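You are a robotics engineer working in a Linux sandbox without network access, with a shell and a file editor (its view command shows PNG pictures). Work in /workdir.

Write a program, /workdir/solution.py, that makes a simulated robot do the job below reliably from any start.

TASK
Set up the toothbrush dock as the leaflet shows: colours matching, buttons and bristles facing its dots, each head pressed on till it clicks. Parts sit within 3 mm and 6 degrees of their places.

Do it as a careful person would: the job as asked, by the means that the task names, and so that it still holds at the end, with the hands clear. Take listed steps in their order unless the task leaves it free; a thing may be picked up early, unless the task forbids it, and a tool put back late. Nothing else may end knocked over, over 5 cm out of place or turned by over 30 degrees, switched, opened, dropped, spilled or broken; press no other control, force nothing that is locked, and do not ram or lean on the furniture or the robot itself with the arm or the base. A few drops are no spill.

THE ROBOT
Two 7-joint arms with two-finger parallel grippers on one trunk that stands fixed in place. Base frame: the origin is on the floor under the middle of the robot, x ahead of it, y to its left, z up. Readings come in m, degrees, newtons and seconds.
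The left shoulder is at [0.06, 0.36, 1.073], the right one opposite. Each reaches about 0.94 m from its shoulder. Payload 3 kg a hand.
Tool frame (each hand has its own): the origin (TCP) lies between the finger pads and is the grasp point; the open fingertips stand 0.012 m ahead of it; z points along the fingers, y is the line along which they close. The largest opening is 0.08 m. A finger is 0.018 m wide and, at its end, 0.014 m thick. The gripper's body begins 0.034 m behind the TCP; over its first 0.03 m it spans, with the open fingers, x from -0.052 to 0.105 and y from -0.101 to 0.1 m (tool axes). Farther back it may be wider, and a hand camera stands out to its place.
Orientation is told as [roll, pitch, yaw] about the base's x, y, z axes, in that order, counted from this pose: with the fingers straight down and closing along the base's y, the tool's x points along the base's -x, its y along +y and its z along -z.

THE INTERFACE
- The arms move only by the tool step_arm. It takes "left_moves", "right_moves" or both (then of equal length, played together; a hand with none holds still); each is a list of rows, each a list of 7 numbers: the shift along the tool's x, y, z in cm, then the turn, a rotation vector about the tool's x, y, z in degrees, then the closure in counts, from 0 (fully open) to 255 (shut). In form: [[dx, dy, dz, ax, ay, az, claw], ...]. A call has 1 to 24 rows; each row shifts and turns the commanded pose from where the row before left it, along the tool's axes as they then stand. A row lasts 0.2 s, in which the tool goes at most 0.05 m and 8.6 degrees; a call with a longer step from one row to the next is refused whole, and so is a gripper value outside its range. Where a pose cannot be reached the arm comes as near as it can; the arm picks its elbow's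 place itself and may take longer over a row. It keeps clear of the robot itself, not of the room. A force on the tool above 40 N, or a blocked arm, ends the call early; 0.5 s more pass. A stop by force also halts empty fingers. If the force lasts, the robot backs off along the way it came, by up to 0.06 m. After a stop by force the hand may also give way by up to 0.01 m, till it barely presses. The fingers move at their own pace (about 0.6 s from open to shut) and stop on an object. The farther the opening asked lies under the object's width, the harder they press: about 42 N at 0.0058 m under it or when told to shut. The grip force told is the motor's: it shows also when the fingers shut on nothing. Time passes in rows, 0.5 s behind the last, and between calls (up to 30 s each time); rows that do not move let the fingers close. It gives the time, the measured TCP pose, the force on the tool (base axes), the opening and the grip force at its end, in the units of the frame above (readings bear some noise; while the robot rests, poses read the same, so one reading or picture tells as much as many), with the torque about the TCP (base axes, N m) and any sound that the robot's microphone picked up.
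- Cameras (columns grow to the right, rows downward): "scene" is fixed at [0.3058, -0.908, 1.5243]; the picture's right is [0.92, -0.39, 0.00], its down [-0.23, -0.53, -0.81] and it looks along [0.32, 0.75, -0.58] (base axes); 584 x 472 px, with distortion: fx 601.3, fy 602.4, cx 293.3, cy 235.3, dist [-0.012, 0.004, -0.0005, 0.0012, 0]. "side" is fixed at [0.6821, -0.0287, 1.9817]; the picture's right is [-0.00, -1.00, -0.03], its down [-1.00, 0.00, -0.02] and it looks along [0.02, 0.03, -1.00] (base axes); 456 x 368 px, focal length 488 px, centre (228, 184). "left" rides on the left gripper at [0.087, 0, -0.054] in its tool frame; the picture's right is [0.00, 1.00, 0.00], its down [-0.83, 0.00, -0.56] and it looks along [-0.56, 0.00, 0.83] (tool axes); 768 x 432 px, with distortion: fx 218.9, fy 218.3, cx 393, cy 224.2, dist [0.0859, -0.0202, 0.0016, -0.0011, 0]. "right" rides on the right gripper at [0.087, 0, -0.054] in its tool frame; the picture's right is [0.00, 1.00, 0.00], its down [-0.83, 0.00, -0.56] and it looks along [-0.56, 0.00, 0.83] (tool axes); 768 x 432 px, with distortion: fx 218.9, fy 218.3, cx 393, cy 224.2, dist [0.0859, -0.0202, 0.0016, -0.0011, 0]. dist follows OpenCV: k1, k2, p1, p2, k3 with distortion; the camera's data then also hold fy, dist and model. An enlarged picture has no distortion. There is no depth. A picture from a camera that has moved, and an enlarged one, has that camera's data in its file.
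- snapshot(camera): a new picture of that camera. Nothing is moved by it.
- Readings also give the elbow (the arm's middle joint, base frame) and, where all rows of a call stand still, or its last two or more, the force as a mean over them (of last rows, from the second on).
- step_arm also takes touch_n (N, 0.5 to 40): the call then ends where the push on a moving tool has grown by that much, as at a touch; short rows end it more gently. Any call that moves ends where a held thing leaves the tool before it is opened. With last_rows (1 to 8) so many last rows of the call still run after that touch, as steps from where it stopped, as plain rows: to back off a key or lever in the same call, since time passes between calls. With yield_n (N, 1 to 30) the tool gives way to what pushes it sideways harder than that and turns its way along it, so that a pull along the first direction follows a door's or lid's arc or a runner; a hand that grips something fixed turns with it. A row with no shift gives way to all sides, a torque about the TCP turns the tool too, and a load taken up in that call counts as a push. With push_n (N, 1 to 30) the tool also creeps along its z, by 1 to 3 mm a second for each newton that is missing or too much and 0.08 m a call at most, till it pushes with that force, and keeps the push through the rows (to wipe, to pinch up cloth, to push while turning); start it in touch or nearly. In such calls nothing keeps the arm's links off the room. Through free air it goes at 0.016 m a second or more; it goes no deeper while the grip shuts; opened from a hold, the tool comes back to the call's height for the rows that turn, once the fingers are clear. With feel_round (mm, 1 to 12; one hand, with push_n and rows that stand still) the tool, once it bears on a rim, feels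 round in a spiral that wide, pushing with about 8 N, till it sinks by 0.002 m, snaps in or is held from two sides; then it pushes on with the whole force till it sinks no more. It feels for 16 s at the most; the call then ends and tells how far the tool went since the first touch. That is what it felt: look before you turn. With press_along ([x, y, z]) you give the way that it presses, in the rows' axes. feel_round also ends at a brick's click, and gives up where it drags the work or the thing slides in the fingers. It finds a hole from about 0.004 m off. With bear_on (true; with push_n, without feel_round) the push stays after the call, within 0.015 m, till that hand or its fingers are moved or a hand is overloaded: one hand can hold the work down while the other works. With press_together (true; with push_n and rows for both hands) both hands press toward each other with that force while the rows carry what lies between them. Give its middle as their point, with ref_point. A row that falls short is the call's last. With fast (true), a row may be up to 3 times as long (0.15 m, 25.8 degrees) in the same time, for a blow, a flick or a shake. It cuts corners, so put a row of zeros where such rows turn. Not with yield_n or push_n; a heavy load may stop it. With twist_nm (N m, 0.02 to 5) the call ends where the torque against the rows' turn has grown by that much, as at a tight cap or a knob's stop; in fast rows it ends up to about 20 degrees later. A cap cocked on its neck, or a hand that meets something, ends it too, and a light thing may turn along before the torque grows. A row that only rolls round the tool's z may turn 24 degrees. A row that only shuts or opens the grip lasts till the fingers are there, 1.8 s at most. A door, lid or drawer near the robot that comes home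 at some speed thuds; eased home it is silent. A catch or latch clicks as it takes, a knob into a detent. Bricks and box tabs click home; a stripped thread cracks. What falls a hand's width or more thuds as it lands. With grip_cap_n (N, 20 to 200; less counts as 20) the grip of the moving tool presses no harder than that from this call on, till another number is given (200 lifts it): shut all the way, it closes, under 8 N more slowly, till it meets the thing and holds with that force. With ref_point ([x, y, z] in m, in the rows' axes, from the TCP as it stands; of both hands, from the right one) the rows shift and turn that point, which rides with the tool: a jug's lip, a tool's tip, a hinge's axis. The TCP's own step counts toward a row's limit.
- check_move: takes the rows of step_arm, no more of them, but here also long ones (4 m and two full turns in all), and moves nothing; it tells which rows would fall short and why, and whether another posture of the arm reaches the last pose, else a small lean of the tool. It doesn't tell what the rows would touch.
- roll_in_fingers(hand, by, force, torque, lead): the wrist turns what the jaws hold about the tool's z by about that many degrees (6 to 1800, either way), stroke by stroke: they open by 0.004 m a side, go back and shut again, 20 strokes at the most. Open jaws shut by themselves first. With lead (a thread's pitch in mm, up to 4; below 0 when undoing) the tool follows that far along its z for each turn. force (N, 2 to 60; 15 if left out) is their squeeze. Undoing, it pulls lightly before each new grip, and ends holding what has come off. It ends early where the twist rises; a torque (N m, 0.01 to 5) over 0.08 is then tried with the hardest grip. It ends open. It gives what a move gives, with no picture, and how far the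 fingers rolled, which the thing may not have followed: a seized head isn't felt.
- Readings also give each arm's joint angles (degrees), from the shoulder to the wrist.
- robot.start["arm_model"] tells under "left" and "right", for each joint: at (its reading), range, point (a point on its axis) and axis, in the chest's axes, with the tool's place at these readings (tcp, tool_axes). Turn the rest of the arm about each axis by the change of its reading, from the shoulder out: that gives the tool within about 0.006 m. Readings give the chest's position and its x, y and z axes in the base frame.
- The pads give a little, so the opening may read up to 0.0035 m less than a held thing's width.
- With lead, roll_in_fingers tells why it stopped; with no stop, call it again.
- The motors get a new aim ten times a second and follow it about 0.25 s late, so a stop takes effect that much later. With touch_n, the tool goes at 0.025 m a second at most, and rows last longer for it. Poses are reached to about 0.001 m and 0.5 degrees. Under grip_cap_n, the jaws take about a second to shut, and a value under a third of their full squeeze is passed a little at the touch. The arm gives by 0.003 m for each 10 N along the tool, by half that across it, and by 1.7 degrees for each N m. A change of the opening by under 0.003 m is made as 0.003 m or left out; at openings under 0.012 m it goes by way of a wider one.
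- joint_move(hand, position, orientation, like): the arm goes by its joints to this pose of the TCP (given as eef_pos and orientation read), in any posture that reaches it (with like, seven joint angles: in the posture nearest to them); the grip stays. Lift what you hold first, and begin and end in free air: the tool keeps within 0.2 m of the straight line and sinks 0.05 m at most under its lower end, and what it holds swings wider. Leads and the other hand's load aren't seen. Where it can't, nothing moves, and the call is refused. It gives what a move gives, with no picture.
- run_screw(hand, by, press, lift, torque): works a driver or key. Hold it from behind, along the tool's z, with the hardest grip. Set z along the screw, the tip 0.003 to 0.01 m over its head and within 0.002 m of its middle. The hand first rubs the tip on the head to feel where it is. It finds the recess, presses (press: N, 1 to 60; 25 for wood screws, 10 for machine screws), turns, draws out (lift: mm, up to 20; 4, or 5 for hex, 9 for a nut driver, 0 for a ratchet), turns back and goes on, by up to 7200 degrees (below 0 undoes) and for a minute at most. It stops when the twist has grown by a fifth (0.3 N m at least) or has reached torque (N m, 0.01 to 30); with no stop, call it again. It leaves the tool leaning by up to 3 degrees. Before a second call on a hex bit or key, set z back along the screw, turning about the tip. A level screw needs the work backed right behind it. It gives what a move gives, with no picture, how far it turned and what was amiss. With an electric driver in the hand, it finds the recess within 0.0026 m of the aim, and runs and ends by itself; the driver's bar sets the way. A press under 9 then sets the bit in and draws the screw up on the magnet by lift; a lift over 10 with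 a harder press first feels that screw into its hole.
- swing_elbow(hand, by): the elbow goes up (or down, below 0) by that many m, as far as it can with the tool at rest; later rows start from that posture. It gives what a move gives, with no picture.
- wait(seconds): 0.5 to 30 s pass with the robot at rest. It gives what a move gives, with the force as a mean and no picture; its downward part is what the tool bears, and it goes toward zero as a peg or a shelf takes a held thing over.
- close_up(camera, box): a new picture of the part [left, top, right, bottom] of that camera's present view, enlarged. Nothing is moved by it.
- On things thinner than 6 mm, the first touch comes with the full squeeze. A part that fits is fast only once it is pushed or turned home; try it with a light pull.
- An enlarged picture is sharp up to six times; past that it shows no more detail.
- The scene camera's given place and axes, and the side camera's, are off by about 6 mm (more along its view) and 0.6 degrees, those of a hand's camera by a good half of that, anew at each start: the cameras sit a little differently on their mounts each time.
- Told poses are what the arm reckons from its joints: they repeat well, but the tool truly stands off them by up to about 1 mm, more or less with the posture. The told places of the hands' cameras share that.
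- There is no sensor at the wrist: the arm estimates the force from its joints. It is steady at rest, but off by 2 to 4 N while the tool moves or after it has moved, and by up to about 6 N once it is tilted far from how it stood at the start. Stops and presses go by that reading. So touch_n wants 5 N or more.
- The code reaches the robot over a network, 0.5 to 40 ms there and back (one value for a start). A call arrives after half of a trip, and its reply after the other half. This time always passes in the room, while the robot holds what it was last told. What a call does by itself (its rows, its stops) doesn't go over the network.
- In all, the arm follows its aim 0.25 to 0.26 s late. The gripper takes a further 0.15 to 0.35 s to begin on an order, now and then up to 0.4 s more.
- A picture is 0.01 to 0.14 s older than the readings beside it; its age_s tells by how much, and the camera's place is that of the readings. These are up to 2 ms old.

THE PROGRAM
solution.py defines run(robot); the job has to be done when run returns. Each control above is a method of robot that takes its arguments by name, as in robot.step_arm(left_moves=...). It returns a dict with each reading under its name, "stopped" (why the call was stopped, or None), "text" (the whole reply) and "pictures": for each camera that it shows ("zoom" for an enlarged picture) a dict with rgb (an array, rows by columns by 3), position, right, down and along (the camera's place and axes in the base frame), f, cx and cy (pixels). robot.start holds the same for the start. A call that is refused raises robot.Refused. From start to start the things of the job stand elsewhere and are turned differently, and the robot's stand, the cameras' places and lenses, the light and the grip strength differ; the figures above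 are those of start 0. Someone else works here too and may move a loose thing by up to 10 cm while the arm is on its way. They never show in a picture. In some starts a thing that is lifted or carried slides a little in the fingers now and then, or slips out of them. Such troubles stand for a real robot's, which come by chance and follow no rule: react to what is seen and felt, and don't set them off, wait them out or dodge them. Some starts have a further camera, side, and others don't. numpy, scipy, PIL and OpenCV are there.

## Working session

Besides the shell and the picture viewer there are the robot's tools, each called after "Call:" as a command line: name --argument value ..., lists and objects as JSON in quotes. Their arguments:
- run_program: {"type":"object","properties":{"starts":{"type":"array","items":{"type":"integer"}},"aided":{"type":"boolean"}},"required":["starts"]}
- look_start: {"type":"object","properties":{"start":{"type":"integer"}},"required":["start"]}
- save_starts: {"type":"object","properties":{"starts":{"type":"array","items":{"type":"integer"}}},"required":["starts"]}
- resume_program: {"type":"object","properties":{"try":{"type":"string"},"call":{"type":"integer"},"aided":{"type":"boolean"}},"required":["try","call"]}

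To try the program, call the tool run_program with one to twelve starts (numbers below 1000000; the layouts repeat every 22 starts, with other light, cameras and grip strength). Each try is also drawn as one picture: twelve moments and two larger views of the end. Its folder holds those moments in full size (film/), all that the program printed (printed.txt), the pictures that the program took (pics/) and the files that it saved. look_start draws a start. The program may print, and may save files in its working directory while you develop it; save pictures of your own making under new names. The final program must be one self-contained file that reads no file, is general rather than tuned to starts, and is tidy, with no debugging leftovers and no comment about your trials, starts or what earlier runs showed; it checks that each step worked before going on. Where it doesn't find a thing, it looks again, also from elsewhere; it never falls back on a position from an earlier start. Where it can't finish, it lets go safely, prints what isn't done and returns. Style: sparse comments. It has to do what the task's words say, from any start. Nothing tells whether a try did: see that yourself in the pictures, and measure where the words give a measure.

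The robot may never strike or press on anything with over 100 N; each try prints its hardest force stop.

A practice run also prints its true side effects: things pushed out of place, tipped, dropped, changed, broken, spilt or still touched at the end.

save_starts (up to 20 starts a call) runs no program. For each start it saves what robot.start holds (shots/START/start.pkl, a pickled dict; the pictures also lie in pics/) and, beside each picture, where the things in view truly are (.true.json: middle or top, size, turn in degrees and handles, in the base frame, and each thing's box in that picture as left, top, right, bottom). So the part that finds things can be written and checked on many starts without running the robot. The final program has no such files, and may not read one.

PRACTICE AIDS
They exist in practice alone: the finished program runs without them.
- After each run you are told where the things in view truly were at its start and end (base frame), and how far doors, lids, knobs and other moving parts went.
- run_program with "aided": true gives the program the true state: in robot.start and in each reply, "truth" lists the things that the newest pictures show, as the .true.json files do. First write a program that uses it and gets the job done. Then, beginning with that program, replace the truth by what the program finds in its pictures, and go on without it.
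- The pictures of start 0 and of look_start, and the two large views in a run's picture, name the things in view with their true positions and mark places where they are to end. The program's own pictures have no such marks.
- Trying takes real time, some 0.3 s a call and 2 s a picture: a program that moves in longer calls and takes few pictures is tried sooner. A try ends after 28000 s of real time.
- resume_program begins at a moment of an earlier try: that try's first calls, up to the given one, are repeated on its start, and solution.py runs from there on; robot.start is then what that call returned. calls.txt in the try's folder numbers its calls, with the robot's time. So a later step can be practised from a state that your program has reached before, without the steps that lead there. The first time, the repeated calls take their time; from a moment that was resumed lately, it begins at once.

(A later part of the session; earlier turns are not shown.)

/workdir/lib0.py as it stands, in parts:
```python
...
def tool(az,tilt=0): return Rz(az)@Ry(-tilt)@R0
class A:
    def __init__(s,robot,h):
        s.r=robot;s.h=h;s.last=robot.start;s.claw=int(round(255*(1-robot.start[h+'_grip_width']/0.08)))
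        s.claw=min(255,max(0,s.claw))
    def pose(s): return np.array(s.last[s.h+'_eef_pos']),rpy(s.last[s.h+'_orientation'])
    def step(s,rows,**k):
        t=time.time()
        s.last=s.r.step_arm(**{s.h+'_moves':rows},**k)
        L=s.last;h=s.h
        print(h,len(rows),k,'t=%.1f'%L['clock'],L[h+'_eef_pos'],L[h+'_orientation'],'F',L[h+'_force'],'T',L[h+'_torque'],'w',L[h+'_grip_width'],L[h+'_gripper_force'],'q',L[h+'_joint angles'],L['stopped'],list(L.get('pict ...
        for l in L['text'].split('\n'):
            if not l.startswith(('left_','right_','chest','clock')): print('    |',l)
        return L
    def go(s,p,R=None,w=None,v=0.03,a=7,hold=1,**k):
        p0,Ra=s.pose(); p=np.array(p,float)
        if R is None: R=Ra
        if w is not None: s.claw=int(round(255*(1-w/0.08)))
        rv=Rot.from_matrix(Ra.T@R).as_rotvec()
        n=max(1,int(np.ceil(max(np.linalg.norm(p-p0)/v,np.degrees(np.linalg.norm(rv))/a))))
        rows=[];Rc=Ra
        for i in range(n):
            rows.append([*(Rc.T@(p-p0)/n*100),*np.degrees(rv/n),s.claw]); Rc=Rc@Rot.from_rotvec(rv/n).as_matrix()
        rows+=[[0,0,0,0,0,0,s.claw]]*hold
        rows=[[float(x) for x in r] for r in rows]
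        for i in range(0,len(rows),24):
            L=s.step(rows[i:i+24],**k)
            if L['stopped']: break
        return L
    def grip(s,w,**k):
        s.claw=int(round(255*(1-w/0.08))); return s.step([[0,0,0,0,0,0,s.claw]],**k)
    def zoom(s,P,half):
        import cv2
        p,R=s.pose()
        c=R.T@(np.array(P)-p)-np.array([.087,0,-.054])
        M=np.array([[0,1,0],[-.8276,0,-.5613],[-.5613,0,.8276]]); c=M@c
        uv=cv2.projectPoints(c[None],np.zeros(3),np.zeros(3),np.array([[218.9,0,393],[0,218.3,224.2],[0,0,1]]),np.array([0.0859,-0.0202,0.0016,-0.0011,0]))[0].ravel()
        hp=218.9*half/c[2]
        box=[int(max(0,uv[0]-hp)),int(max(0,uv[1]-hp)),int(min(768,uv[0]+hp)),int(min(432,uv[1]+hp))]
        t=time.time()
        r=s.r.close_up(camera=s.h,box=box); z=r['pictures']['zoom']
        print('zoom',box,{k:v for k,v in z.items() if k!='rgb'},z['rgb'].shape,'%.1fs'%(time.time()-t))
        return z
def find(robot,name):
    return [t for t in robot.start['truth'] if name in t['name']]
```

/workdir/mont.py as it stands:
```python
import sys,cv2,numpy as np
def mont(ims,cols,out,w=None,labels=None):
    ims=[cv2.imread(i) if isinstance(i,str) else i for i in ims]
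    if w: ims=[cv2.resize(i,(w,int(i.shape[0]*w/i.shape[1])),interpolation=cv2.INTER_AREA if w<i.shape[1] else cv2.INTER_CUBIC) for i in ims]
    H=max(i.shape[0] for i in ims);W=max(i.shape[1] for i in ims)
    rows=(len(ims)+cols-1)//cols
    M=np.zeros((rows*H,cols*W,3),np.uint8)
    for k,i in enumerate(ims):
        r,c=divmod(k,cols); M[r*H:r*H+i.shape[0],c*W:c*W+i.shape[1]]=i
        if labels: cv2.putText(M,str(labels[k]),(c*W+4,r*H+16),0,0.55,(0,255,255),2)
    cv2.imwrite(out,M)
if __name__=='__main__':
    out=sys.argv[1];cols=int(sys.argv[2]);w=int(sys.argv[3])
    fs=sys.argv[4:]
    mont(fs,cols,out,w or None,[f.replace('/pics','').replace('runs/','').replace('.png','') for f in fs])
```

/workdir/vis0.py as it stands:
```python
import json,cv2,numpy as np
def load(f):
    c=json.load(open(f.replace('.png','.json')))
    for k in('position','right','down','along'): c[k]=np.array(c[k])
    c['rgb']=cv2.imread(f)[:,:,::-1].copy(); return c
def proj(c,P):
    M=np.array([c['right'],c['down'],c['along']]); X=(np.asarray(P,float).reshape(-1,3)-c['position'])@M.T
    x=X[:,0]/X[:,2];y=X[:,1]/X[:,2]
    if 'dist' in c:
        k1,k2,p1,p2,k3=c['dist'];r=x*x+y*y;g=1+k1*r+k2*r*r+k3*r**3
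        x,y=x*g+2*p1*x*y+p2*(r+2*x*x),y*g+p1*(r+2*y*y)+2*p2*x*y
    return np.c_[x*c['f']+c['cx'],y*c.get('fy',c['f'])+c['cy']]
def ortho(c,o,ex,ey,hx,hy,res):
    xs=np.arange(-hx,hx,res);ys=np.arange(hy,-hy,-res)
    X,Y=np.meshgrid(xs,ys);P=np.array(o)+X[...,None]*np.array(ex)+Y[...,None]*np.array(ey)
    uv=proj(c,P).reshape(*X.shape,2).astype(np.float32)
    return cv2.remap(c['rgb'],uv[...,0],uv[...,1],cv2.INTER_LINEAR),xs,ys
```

```bash
cd /workdir; d=$(ls -d runs/* | tail -1); echo $d; grep -v '|' $d/printed.txt | cut -c1-200; python3 mont.py pics/a.png 3 640 $d/pics/*zoom.png
```

```text
runs/005_start0
right 11 {} t=2.8 [0.3996, -0.3496, 1.1005] [-0.1, 0.1, 0.1] F [1.1, 1.0, 0.6] T [-0.27, 0.07, 0.09] w 0.08 0.0 q [-20.4, -41.6, 19.2, 150.1, 13.2, 70.4, -10.4] None [] 2.0s
left 7 {} t=4.7 [0.55, 0.0498, 1.05] [0.2, 0.2, 0.0] F [-0.5, -2.0, 2.3] T [0.08, 0.16, -0.06] w 0.0303 0.1 q [20.2, 6.9, 12.6, 113.2, -1.8, 60.4, 33.6] None [] 1.5s
right 16 {} t=8.4 [0.55, -0.2672, 1.1622] [0.0, -55.9, 90.0] F [0.5, 1.3, 0.4] T [-0.22, 0.19, 0.18] w 0.08 0.1 q [9.6, -9.6, -16.4, 124.5, 53.8, 80.2, -114.1] None [] 2.8s
left 2 {} t=9.4 [0.55, 0.05, 1.0501] [-0.1, -0.3, 0.1] F [0.1, -3.3, 0.8] T [0.28, 0.16, -0.01] w 0.0303 0.0 q [20.2, 6.5, 12.6, 113.7, -1.8, 59.6, 33.6] None [] 0.9s
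zoom [329, 159, 457, 287] {'position': array([ 0.5492, -0.3605,  1.1201]), 'right': array([-1.e+00,  5.e-04,  9.e-04]), 'down': array([ 9.0e-04, -2.2e-03,  1.0e+00]), 'along': array([6.0e-04, 1.0e+00,
zoom [366, 170, 419, 223] {'position': array([ 0.5492, -0.3605,  1.1201]), 'right': array([-1.e+00,  5.e-04,  9.e-04]), 'down': array([ 9.0e-04, -2.2e-03,  1.0e+00]), 'along': array([6.0e-04, 1.0e+00,
left 14 {} t=13.3 [0.5494, 0.0499, 1.0497] [0.3, 0.1, 90.1] F [0.2, -1.9, 0.1] T [0.09, 0.2, -0.02] w 0.0303 0.1 q [64.0, 7.8, -33.0, 113.4, 5.1, 60.3, 118.8] None [] 2.4s
zoom [329, 159, 457, 287] {'position': array([ 0.5492, -0.3606,  1.1201]), 'right': array([-1.e+00,  6.e-04,  8.e-04]), 'down': array([ 8.0e-04, -2.1e-03,  1.0e+00]), 'along': array([7.0e-04, 1.0e+00,
zoom [366, 170, 419, 223] {'position': array([ 0.5492, -0.3605,  1.1201]), 'right': array([-1.e+00,  6.e-04,  8.e-04]), 'down': array([ 8.0e-04, -2.1e-03,  1.0e+00]), 'along': array([7.0e-04, 1.0e+00,
left 14 {} t=16.8 [0.5497, 0.0499, 1.05] [0.0, -0.1, -0.1] F [1.0, -2.0, 0.7] T [0.19, 0.22, -0.01] w 0.0303 0.1 q [56.3, 7.1, -24.8, 113.6, 3.3, 59.9, 30.0] None [] 2.5s
left 14 {} t=20.1 [0.5497, 0.0504, 1.0498] [-0.1, 0.0, -90.1] F [0.6, -2.0, 0.9] T [0.13, 0.27, -0.02] w 0.0303 0.2 q [49.1, 6.8, -17.4, 113.5, 2.4, 60.2, -59.5] None [] 2.8s
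zoom [329, 159, 457, 287] {'position': array([ 0.5492, -0.3604,  1.1201]), 'right': array([-1.e+00,  4.e-04,  8.e-04]), 'down': array([ 8.0e-04, -2.1e-03,  1.0e+00]), 'along': array([5.0e-04, 1.0e+00,
zoom [366, 170, 419, 223] {'position': array([ 0.5492, -0.3604,  1.1201]), 'right': array([-1.e+00,  4.e-04,  8.e-04]), 'down': array([ 8.0e-04, -2.2e-03,  1.0e+00]), 'along': array([5.0e-04, 1.0e+00,
left 14 {} t=23.5 [0.5497, 0.0499, 1.0499] [-0.2, 0.1, 179.8] F [1.5, -0.9, 1.0] T [0.17, 0.17, 0.06] w 0.0303 0.0 q [47.9, 6.8, -16.0, 113.5, 1.9, 60.0, -149.2] None [] 2.5s
zoom [329, 159, 457, 287] {'position': array([ 0.5492, -0.3604,  1.1201]), 'right': array([-1.e+00,  5.e-04,  8.e-04]), 'down': array([ 8.0e-04, -2.1e-03,  1.0e+00]), 'along': array([6.0e-04, 1.0e+00,
zoom [366, 170, 419, 223] {'position': array([ 0.5492, -0.3604,  1.1201]), 'right': array([-1.e+00,  5.e-04,  8.e-04]), 'down': array([ 8.0e-04, -2.1e-03,  1.0e+00]), 'along': array([6.0e-04, 1.0e+00,
left 2 {} t=24.6 [0.5503, 0.0502, 1.0499] [0.1, 0.0, -179.8] F [0.5, -0.1, 1.9] T [0.05, 0.07, 0.04] w 0.0303 0.1 q [47.7, 6.8, -16.0, 113.4, 2.3, 60.0, -149.1] None [] 0.8s
left 14 {} t=27.9 [0.5502, 0.0501, 1.0502] [0.1, 0.0, -90.1] F [-0.1, -1.1, 1.8] T [0.1, 0.1, 0.04] w 0.0303 0.0 q [49.6, 6.8, -17.9, 113.5, 2.4, 59.9, -59.5] None [] 2.9s
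left 13 {} t=31.2 [0.5505, 0.0005, 1.1199] [-1.1, -80.2, -88.6] F [-4.0, -1.0, 0.1] T [-0.1, 0.17, 0.23] w 0.0303 0.1 q [39.5, 3.4, -18.4, 125.4, 96.5, 68.0, -127.7] None [] 2.3s
zoom [329, 159, 457, 287] {'position': array([ 0.5491, -0.3603,  1.1202]), 'right': array([-1.e+00,  5.e-04,  8.e-04]), 'down': array([ 8.0e-04, -2.1e-03,  1.0e+00]), 'along': array([6.0e-04, 1.0e+00,
```

View /workdir/pics/a.png

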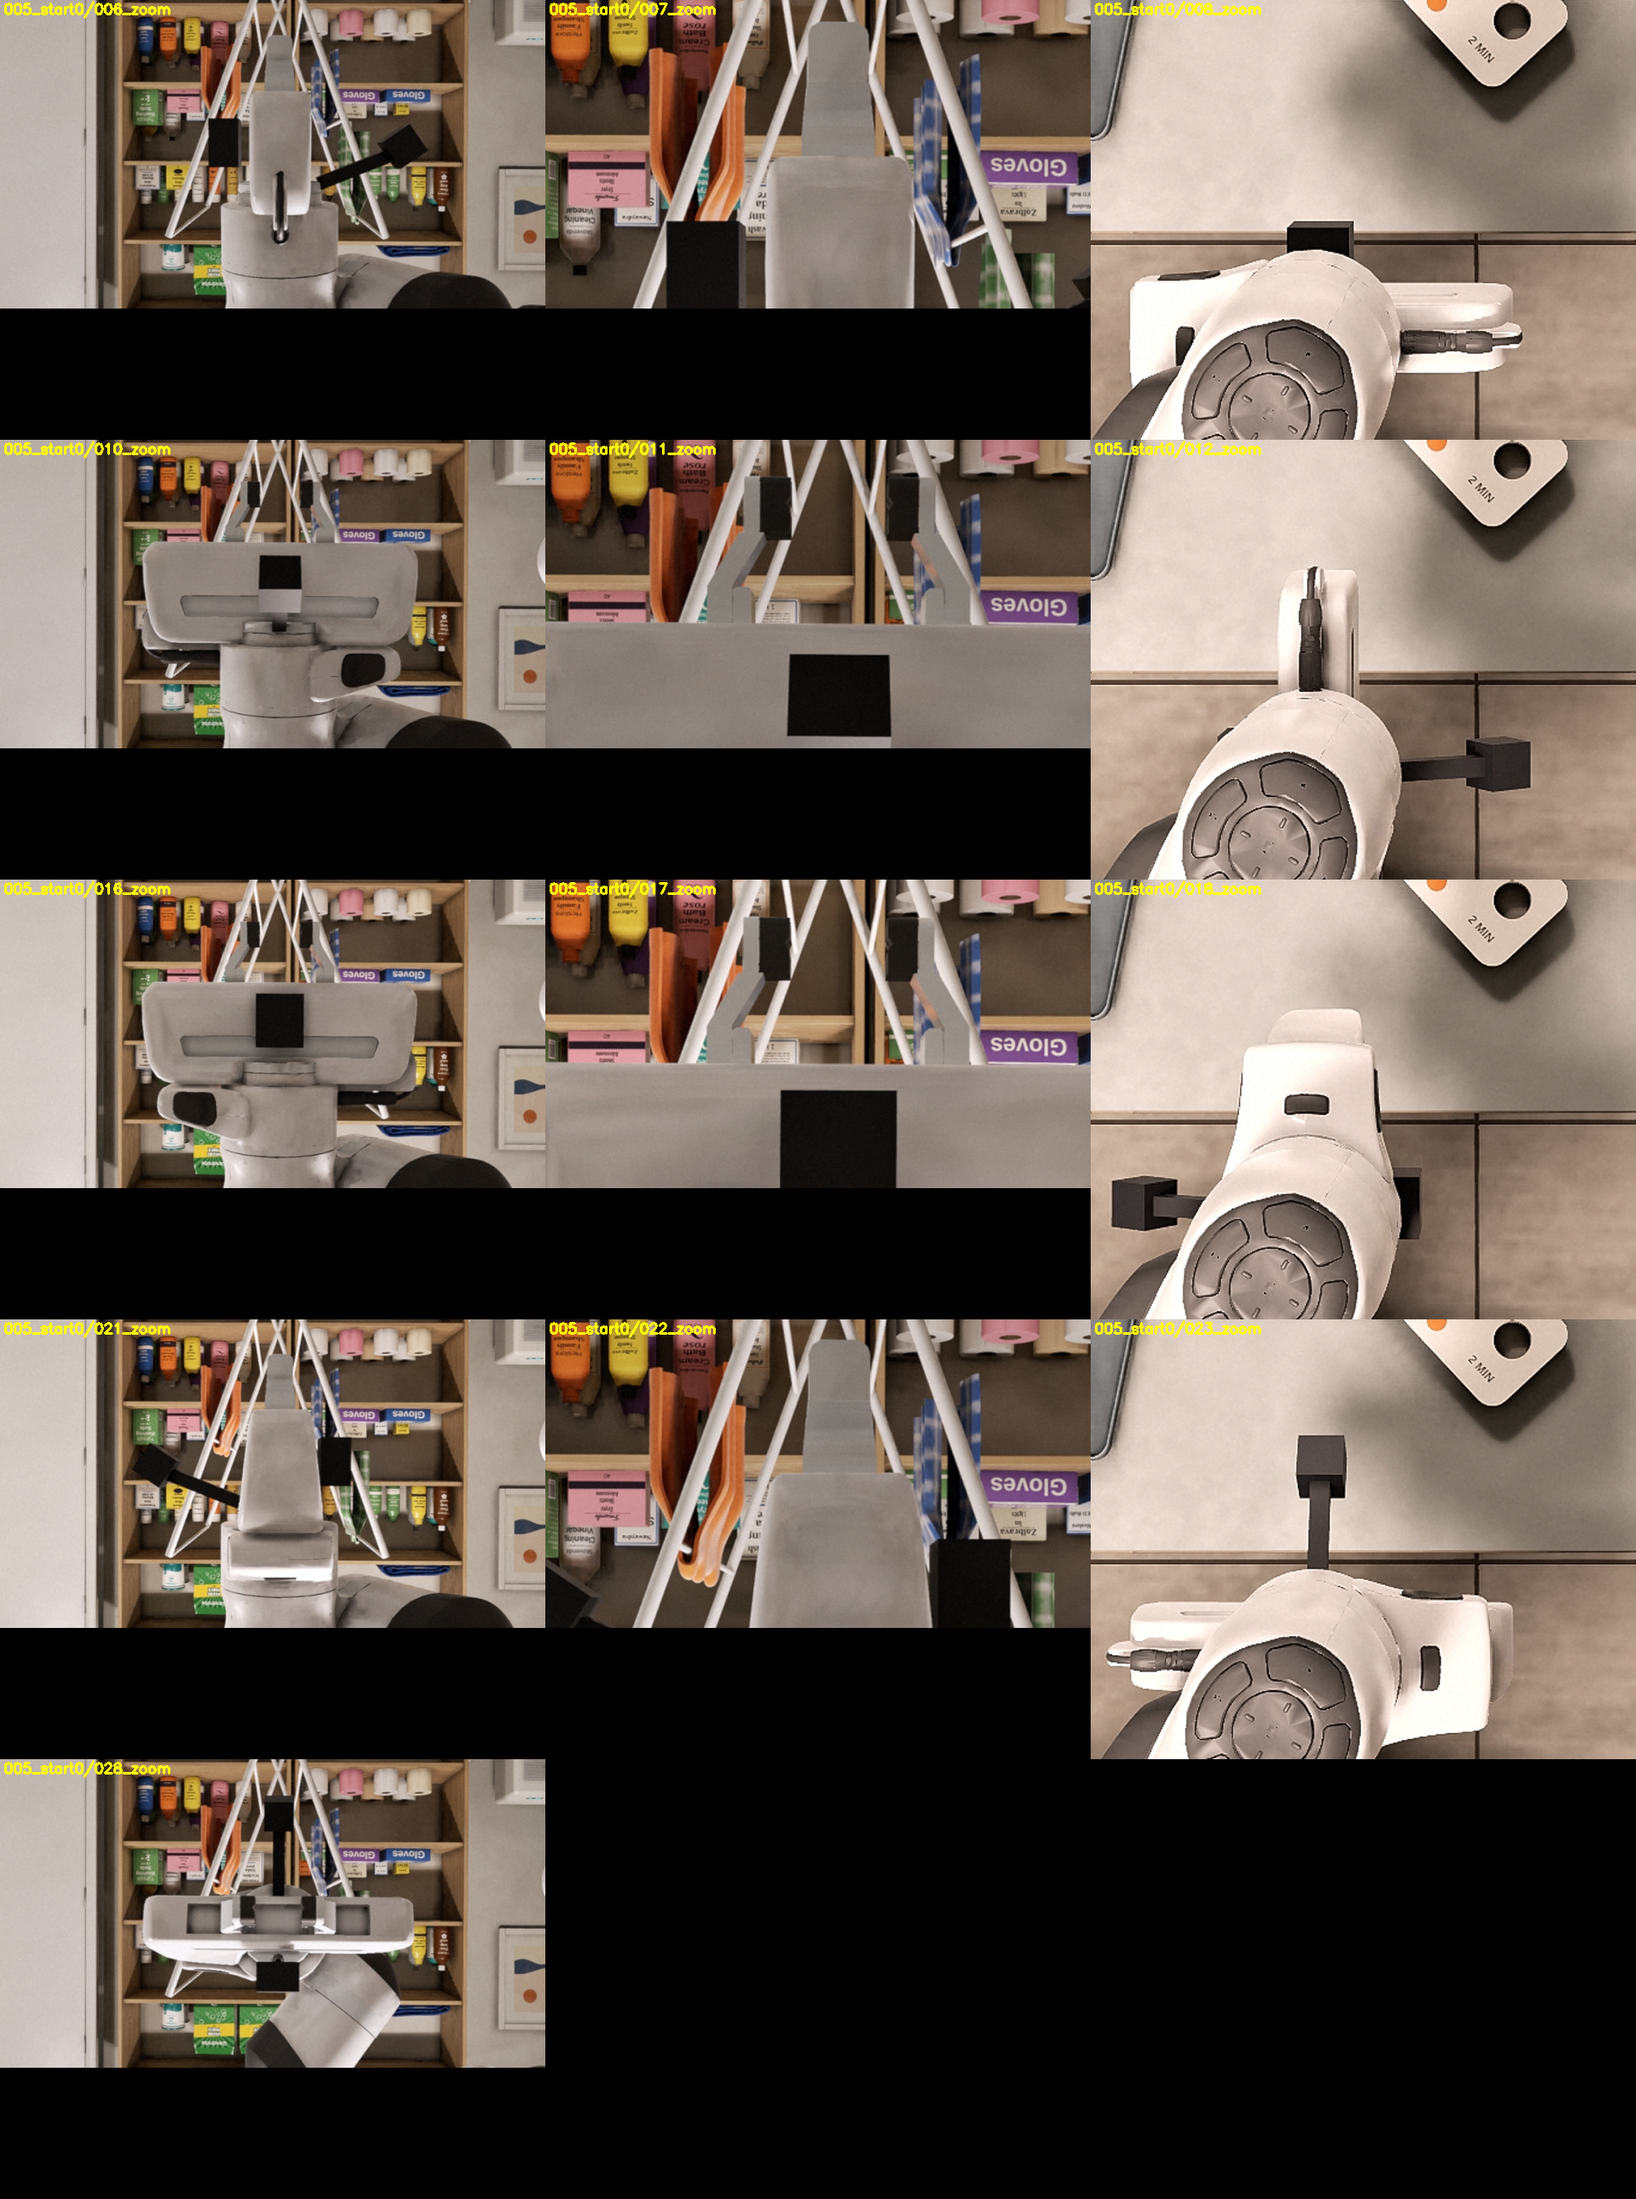

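```bash
cd /workdir; python3 - <<'E'
from vis0 import *
out=[]
for f,yy in [('006',0.05),('010',0.05),('016',0.05),('021',0.05)]:
    c=load(f'runs/005_start0/pics/{f}_zoom.png')
    im,xs,ys=ortho(c,[0.55,yy,1.05+0.075],[1,0,0],[0,0,1],0.13,0.1,0.0003)
    im=im.copy()
    for x in range(-120,121,20):
        u=int((x/1000+0.13)/0.0003);cv2.line(im,(u,0),(u,im.shape[0]),(0,255,0),1);cv2.putText(im,str(x),(u+2,12),0,0.4,(255,255,0))
    for z in range(-20,171,20):
        v=int((0.175-z/1000)/0.0003);cv2.line(im,(0,v),(im.shape[1],v),(0,255,0),1);cv2.putText(im,str(z),(2,v-2),0,0.4,(255,255,0))
    out.append(im)
cv2.imwrite('pics/a.png',np.vstack([np.hstack(out[:2]),np.hstack(out[2:])])[:,:,::-1])
E
```

```text
(no output)
```

View /workdir/pics/a.png

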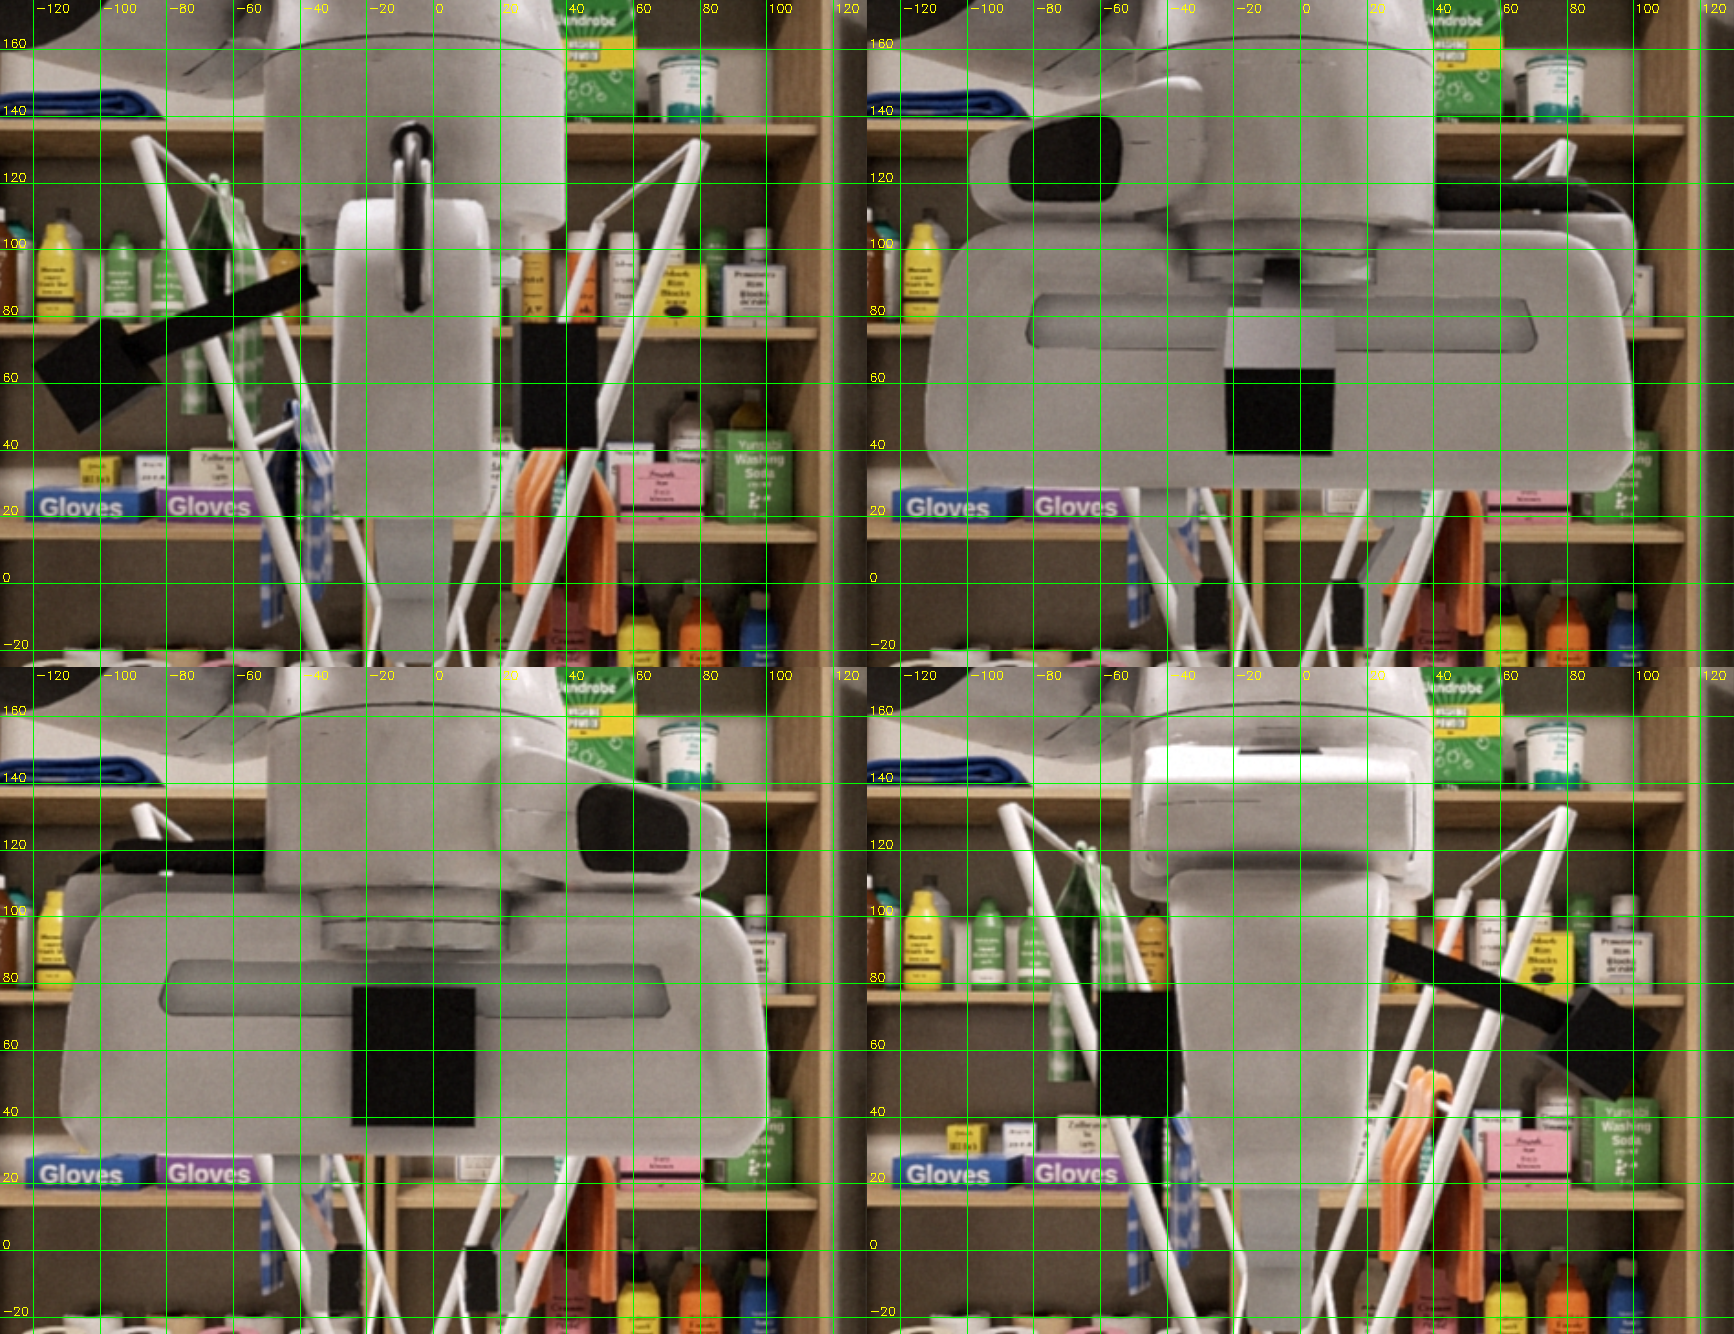

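```bash
cd /workdir; python3 - <<'E'
s=open('lib0.py').read()
s=s.replace("s.r=robot;s.h=h;s.last=robot.start;","s.r=robot;s.h=h;s.last=robot.start;s.cmd=s.pose();")
s=s.replace("p0,Ra=s.pose(); p=np.array(p,float)","p0,Ra=s.cmd; p=np.array(p,float)")
s=s.replace("""            if L['stopped']: break
""","""            if L['stopped']: break
        s.cmd=s.pose() if L['stopped'] else (p,R)
        pm,Rm=s.pose(); print('      err mm',np.round((pm-p)*1000,1),'deg',np.round(Rot.from_matrix(Rm@R.T).as_rotvec(degrees=True),2))
""")
s=s.replace("'chest','clock')","'chest','clock','left joints','right joints','stopped in')")
s=s.replace("print('zoom',box,{k:v for k,v in z.items() if k!='rgb'},z['rgb'].shape,'%.1fs'%(time.time()-t))","print('zoom',box,z['position'],z['f'])")
open('lib0.py','w').write(s)
E
cat > e1.py <<'E'
def run(robot):
    L=A(robot,'left');R=A(robot,'right')
    t=find(robot,'dock')[0];d=np.array(t['centre'])+[0,0,0.015]
    for a,sg,home in ((L,1,[0.55,0.3,1.05]),(R,-1,[0.55,-0.3,1.05])):
        a.go(home,tool(0),w=0.08)
        for off,az,tilt in [((-.07,0,.10),0,0),((-.07,0,.10),-70*sg,0),((-.07,0,.10),-140*sg,0),((-.07,0,.10),-200*sg,0),((-.07,0,.10),-70*sg,0),((-.07,0,.10),50*sg,0),((-.06,0,.06),0,25),((-.12,0.05*sg,.16),0,-20)]:
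            if az==50*sg: a.go(d+off,tool(0))
            a.go(d+off,tool(az,tilt))
            a.zoom(d,0.12)
        a.go([0.62,0.05*sg,0.93],tool(0))
        p=np.array([0.62,0.05*sg,0.93])
        for i in range(3): a.go(p)
        for dd in [(1,0,0),(0.5,0,0),(-.3,0,0),(-.3,0,0),(0,.5,0),(0,-.5,0),(0,2,0),(0,0,-10),(0,0,-10)]:
            p=p+np.array(dd)/1000; a.go(p)
        a.go(home,tool(0),w=0.08)
E
cat lib0.py e1.py > solution.py
```

```text
(no output)
```

Call:
run_program --starts '[6]' --aided true

```text
start 6: the program ran to its end; ended at 85 s after 64 calls; force stops 0; side effects: none; picture: runs/006_start6/film.png
truly, at the start (base frame, m): toothbrush dock middle [0.737, 0.02, 0.755], turned -33.0 degrees; blue toothbrush handle middle [0.752, 0.377, 0.82], turned -79.0 degrees; blue marker ring middle [0.628, -0.323, 0.75], turned -13.0 degrees; pink toothbrush handle middle [0.643, 0.291, 0.82], turned -144.0 degrees; pink marker ring middle [0.653, -0.425, 0.744], turned -148.0 degrees; green toothbrush handle middle [0.726, 0.27, 0.82], turned -94.0 degrees; green marker ring middle [0.655, -0.218, 0.75], turned -90.0 degrees; orange toothbrush handle middle [0.669, 0.397, 0.82], turned -54.0 degrees; orange marker ring middle [0.692, -0.332, 0.75], turned -117.0 degrees; sand timer middle [0.821, 0.304, 0.791], turned -104.0 degrees; brush head middle [0.773, -0.218, 0.792], turned -110.0 degrees; brush head middle [0.773, -0.267, 0.792], turned -75.0 degrees; brush head middle [0.773, -0.315, 0.792], turned -55.0 degrees; brush head middle [0.773, -0.362, 0.792], turned -100.0 degrees; brush head tray middle [0.715, -0.29, 0.753], turned -90.0 degrees; handle tray middle [0.739, 0.324, 0.753], turned -104.0 degrees
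truly, at the end (base frame, m): toothbrush dock middle [0.737, 0.02, 0.755], turned -33.0 degrees; blue toothbrush handle middle [0.752, 0.377, 0.82], turned -79.0 degrees; blue marker ring middle [0.628, -0.323, 0.75], turned -13.0 degrees; pink toothbrush handle middle [0.643, 0.291, 0.82], turned -144.0 degrees; pink marker ring middle [0.653, -0.425, 0.744], turned -148.0 degrees; green toothbrush handle middle [0.726, 0.27, 0.82], turned -94.0 degrees; green marker ring middle [0.655, -0.218, 0.75], turned -90.0 degrees; orange toothbrush handle middle [0.669, 0.397, 0.82], turned -54.0 degrees; orange marker ring middle [0.692, -0.332, 0.75], turned -117.0 degrees; sand timer middle [0.821, 0.304, 0.791], turned -104.0 degrees; brush head middle [0.773, -0.218, 0.792], turned -110.0 degrees; brush head middle [0.773, -0.267, 0.792], turned -75.0 degrees; brush head middle [0.773, -0.315, 0.792], turned -55.0 degrees; brush head middle [0.773, -0.362, 0.792], turned -100.0 degrees; brush head tray middle [0.715, -0.29, 0.753], turned -90.0 degrees; handle tray middle [0.739, 0.324, 0.753], turned -104.0 degrees
11.9, 106.0, -6.4, 49.2, 33.1] None [] 0.6s
      err mm [0.3 0.2 0.7] deg [ 0.3 -0.1  0. ]
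right 2 {} t=74.0 [0.6203, -0.0498, 0.9307] [0.3, -0.1, 0.0] F [0.5, -1.1, 1.2] T [0.05, 0.04, 0.06] w 0.08 0.1 q [18.1, 25.2, 11.9, 106.0, -6.4, 49.2, 33.1] None [] 0.6s
      err mm [0.3 0.2 0.7] deg [ 0.3 -0.1  0. ]
right 2 {} t=74.9 [0.6213, -0.0492, 0.9308] [0.2, -0.1, 0.0] F [0.1, -0.6, 1.7] T [-0.02, -0.03, 0.06] w 0.08 0.1 q [18.1, 25.4, 11.9, 105.7, -6.4, 49.3, 33.0] None [] 0.6s
      err mm [0.3 0.8 0.8] deg [ 0.2 -0.1  0. ]
right 2 {} t=75.9 [0.6212, -0.0492, 0.9309] [0.3, -0.1, 0.0] F [0.3, -0.9, 1.7] T [0.01, 0.0, 0.07] w 0.08 0.0 q [18.1, 25.4, 11.9, 105.7, -6.4, 49.3, 33.0] None [] 0.8s
      err mm [-0.3  0.8  0.9] deg [ 0.3 -0.1  0. ]
right 2 {} t=76.8 [0.6213, -0.0492, 0.9308] [0.3, -0.1, 0.0] F [0.2, -0.6, 1.8] T [-0.01, -0.01, 0.07] w 0.08 0.1 q [18.1, 25.4, 11.9, 105.7, -6.4, 49.3, 33.0] None [] 0.6s
      err mm [0.1 0.8 0.8] deg [ 0.3 -0.1  0. ]
right 2 {} t=77.7 [0.6213, -0.0492, 0.9308] [0.3, -0.1, 0.0] F [0.1, -1.0, 1.9] T [0.02, -0.01, 0.07] w 0.08 0.1 q [18.1, 25.4, 11.9, 105.7, -6.4, 49.3, 33.0] None [] 0.6s
      err mm [0.4 0.8 0.8] deg [ 0.3 -0.1  0. ]
right 2 {} t=78.7 [0.6213, -0.0492, 0.9308] [0.3, -0.1, 0.0] F [0.2, -0.7, 1.7] T [-0.01, 0.0, 0.08] w 0.08 0.0 q [18.1, 25.4, 11.9, 105.7, -6.4, 49.3, 33.0] None [] 0.5s
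      err mm [0.4 0.3 0.8] deg [ 0.3 -0.1  0. ]
right 2 {} t=79.6 [0.6212, -0.0492, 0.9308] [0.3, -0.1, 0.0] F [0.3, -0.8, 1.8] T [0.01, 0.0, 0.07] w 0.08 0.0 q [18.1, 25.4, 11.9, 105.7, -6.4, 49.3, 33.0] None [] 0.5s
      err mm [0.3 0.8 0.8] deg [ 0.3 -0.1  0. ]
right 2 {} t=80.5 [0.6209, -0.048, 0.931] [0.3, -0.1, 0.0] F [0.5, -0.5, 1.5] T [0.04, -0.1, 0.09] w 0.08 0.1 q [18.2, 25.4, 11.9, 105.7, -6.5, 49.4, 33.2] None [] 0.5s
      err mm [0. 0. 1.] deg [ 0.3 -0.1  0. ]
right 2 {} t=81.4 [0.621, -0.048, 0.9216] [0.3, -0.1, 0.0] F [-0.2, -1.1, 1.5] T [0.08, -0.04, 0.08] w 0.08 0.0 q [18.3, 26.2, 11.7, 105.9, -6.7, 48.3, 33.3] None [] 0.8s
      err mm [0.1 0.  1.6] deg [ 0.3 -0.1  0. ]
right 2 {} t=82.4 [0.621, -0.0478, 0.9112] [0.2, -0.1, 0.0] F [1.4, -0.1, 1.5] T [0.1, 0.12, 0.06] w 0.08 0.2 q [18.4, 27.2, 11.6, 106.1, -6.9, 47.2, 33.5] None [] 0.6s
      err mm [0.1 0.2 1.2] deg [ 0.2 -0.1  0. ]
right 11 {} t=85.1 [0.5506, -0.3003, 1.0514] [0.3, -0.2, 0.0] F [0.7, -0.5, 0.7] T [0.12, 0.08, -0.1] w 0.08 0.1 q [3.0, -7.9, 3.8, 130.8, 0.9, 56.9, 6.2] None [] 1.5s
      err mm [ 0.6 -0.3  1.4] deg [ 0.3 -0.2  0. ]
```

```bash
cd /workdir; d=$(ls -d runs/* | tail -1); echo $d; grep -E 'err|\|' $d/printed.txt | cut -c1-200; python3 mont.py pics/a.png 4 480 $d/pics/*zoom.png
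```

```text
runs/006_start6
      err mm [0.  0.3 0.2] deg [-0.  -0.1 -0.1]
      err mm [0.5 0.7 0.3] deg [ 0.   0.  -0.1]
      err mm [0.9 1.  0.3] deg [0.06 0.13 0.2 ]
      err mm [1.  0.2 0.4] deg [-0.08 -0.06  0.1 ]
      err mm [ 0.3  0.6 -0.1] deg [-0.07 -0.19 -0.  ]
      err mm [0.5 0.4 0.2] deg [-0.16  0.15 -0.  ]
      err mm [0.4 0.3 0.2] deg [-0.2  0.2  0. ]
      err mm [ 1.   0.  -0.1] deg [0.05 0.22 0.1 ]
      err mm [-0.1 -0.1  0.6] deg [ 0.18  0.3  -0.22]
      err mm [0.9 0.  0.6] deg [-0.09  0.   -0.07]
      err mm [0.7 0.2 0.7] deg [-0.   0.1  0.2]
      err mm [0.8 0.2 0.8] deg [-0.   0.1  0.1]
      err mm [0.8 0.2 0.8] deg [-0.   0.1  0.1]
      err mm [0.8 0.2 0.8] deg [-0.   0.1  0.1]
      err mm [0.8 0.3 0.4] deg [-0.   0.1  0.1]
      err mm [0.2 0.3 0.5] deg [-0.   0.1  0.1]
      err mm [0.5 0.3 0.4] deg [-0.   0.1  0.1]
      err mm [0.8 0.3 0.4] deg [-0.   0.1  0.1]
      err mm [ 0.8 -0.2  0.4] deg [-0.   0.1  0.1]
      err mm [0.8 0.3 0.5] deg [-0.   0.1  0.1]
      err mm [ 1.  -0.1  0.6] deg [-0.   0.1  0.1]
      err mm [ 1.2 -0.1  0.7] deg [-0.   0.1  0.1]
      err mm [ 0.3 -0.   0.1] deg [-0.   0.1  0.1]
      err mm [0.5 0.6 0.2] deg [-0.   0.1  0.1]
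      err mm [ 0.  -0.3  0. ] deg [ 0.  -0.1  0. ]
      err mm [0.2 0.5 1. ] deg [0. 0. 0.]
      err mm [0.3 0.5 0.8] deg [-0.1  -0.28 -0.1 ]
      err mm [0.3 0.1 1. ] deg [-0.13 -0.15  0.  ]
      err mm [0.2 0.  0.8] deg [ 0.26 -0.12  0.  ]
      err mm [0.5 0.2 1.3] deg [ 0.28 -0.1   0.2 ]
      err mm [0.2 0.2 0.8] deg [ 0.3 -0.2  0.1]
      err mm [0.  0.7 0.7] deg [ 0.13 -0.15  0.2 ]
      err mm [-0.4 -0.1  1.3] deg [-0.27 -0.1   0.17]
      err mm [0.3 0.5 1.5] deg [ 0.19 -0.1   0.03]
      err mm [0.1 0.2 0.7] deg [ 0.3 -0.1  0. ]
      err mm [0.4 0.2 0.7] deg [ 0.3 -0.1  0. ]
      err mm [0.3 0.2 0.7] deg [ 0.3 -0.1  0. ]
      err mm [0.3 0.2 0.7] deg [ 0.3 -0.1  0. ]
      err mm [0.3 0.8 0.8] deg [ 0.2 -0.1  0. ]
      err mm [-0.3  0.8  0.9] deg [ 0.3 -0.1  0. ]
      err mm [0.1 0.8 0.8] deg [ 0.3 -0.1  0. ]
      err mm [0.4 0.8 0.8] deg [ 0.3 -0.1  0. ]
      err mm [0.4 0.3 0.8] deg [ 0.3 -0.1  0. ]
      err mm [0.3 0.8 0.8] deg [ 0.3 -0.1  0. ]
      err mm [0. 0. 1.] deg [ 0.3 -0.1  0. ]
      err mm [0.1 0.  1.6] deg [ 0.3 -0.1  0. ]
      err mm [0.1 0.2 1.2] deg [ 0.2 -0.1  0. ]
      err mm [ 0.6 -0.3  1.4] deg [ 0.3 -0.2  0. ]
```

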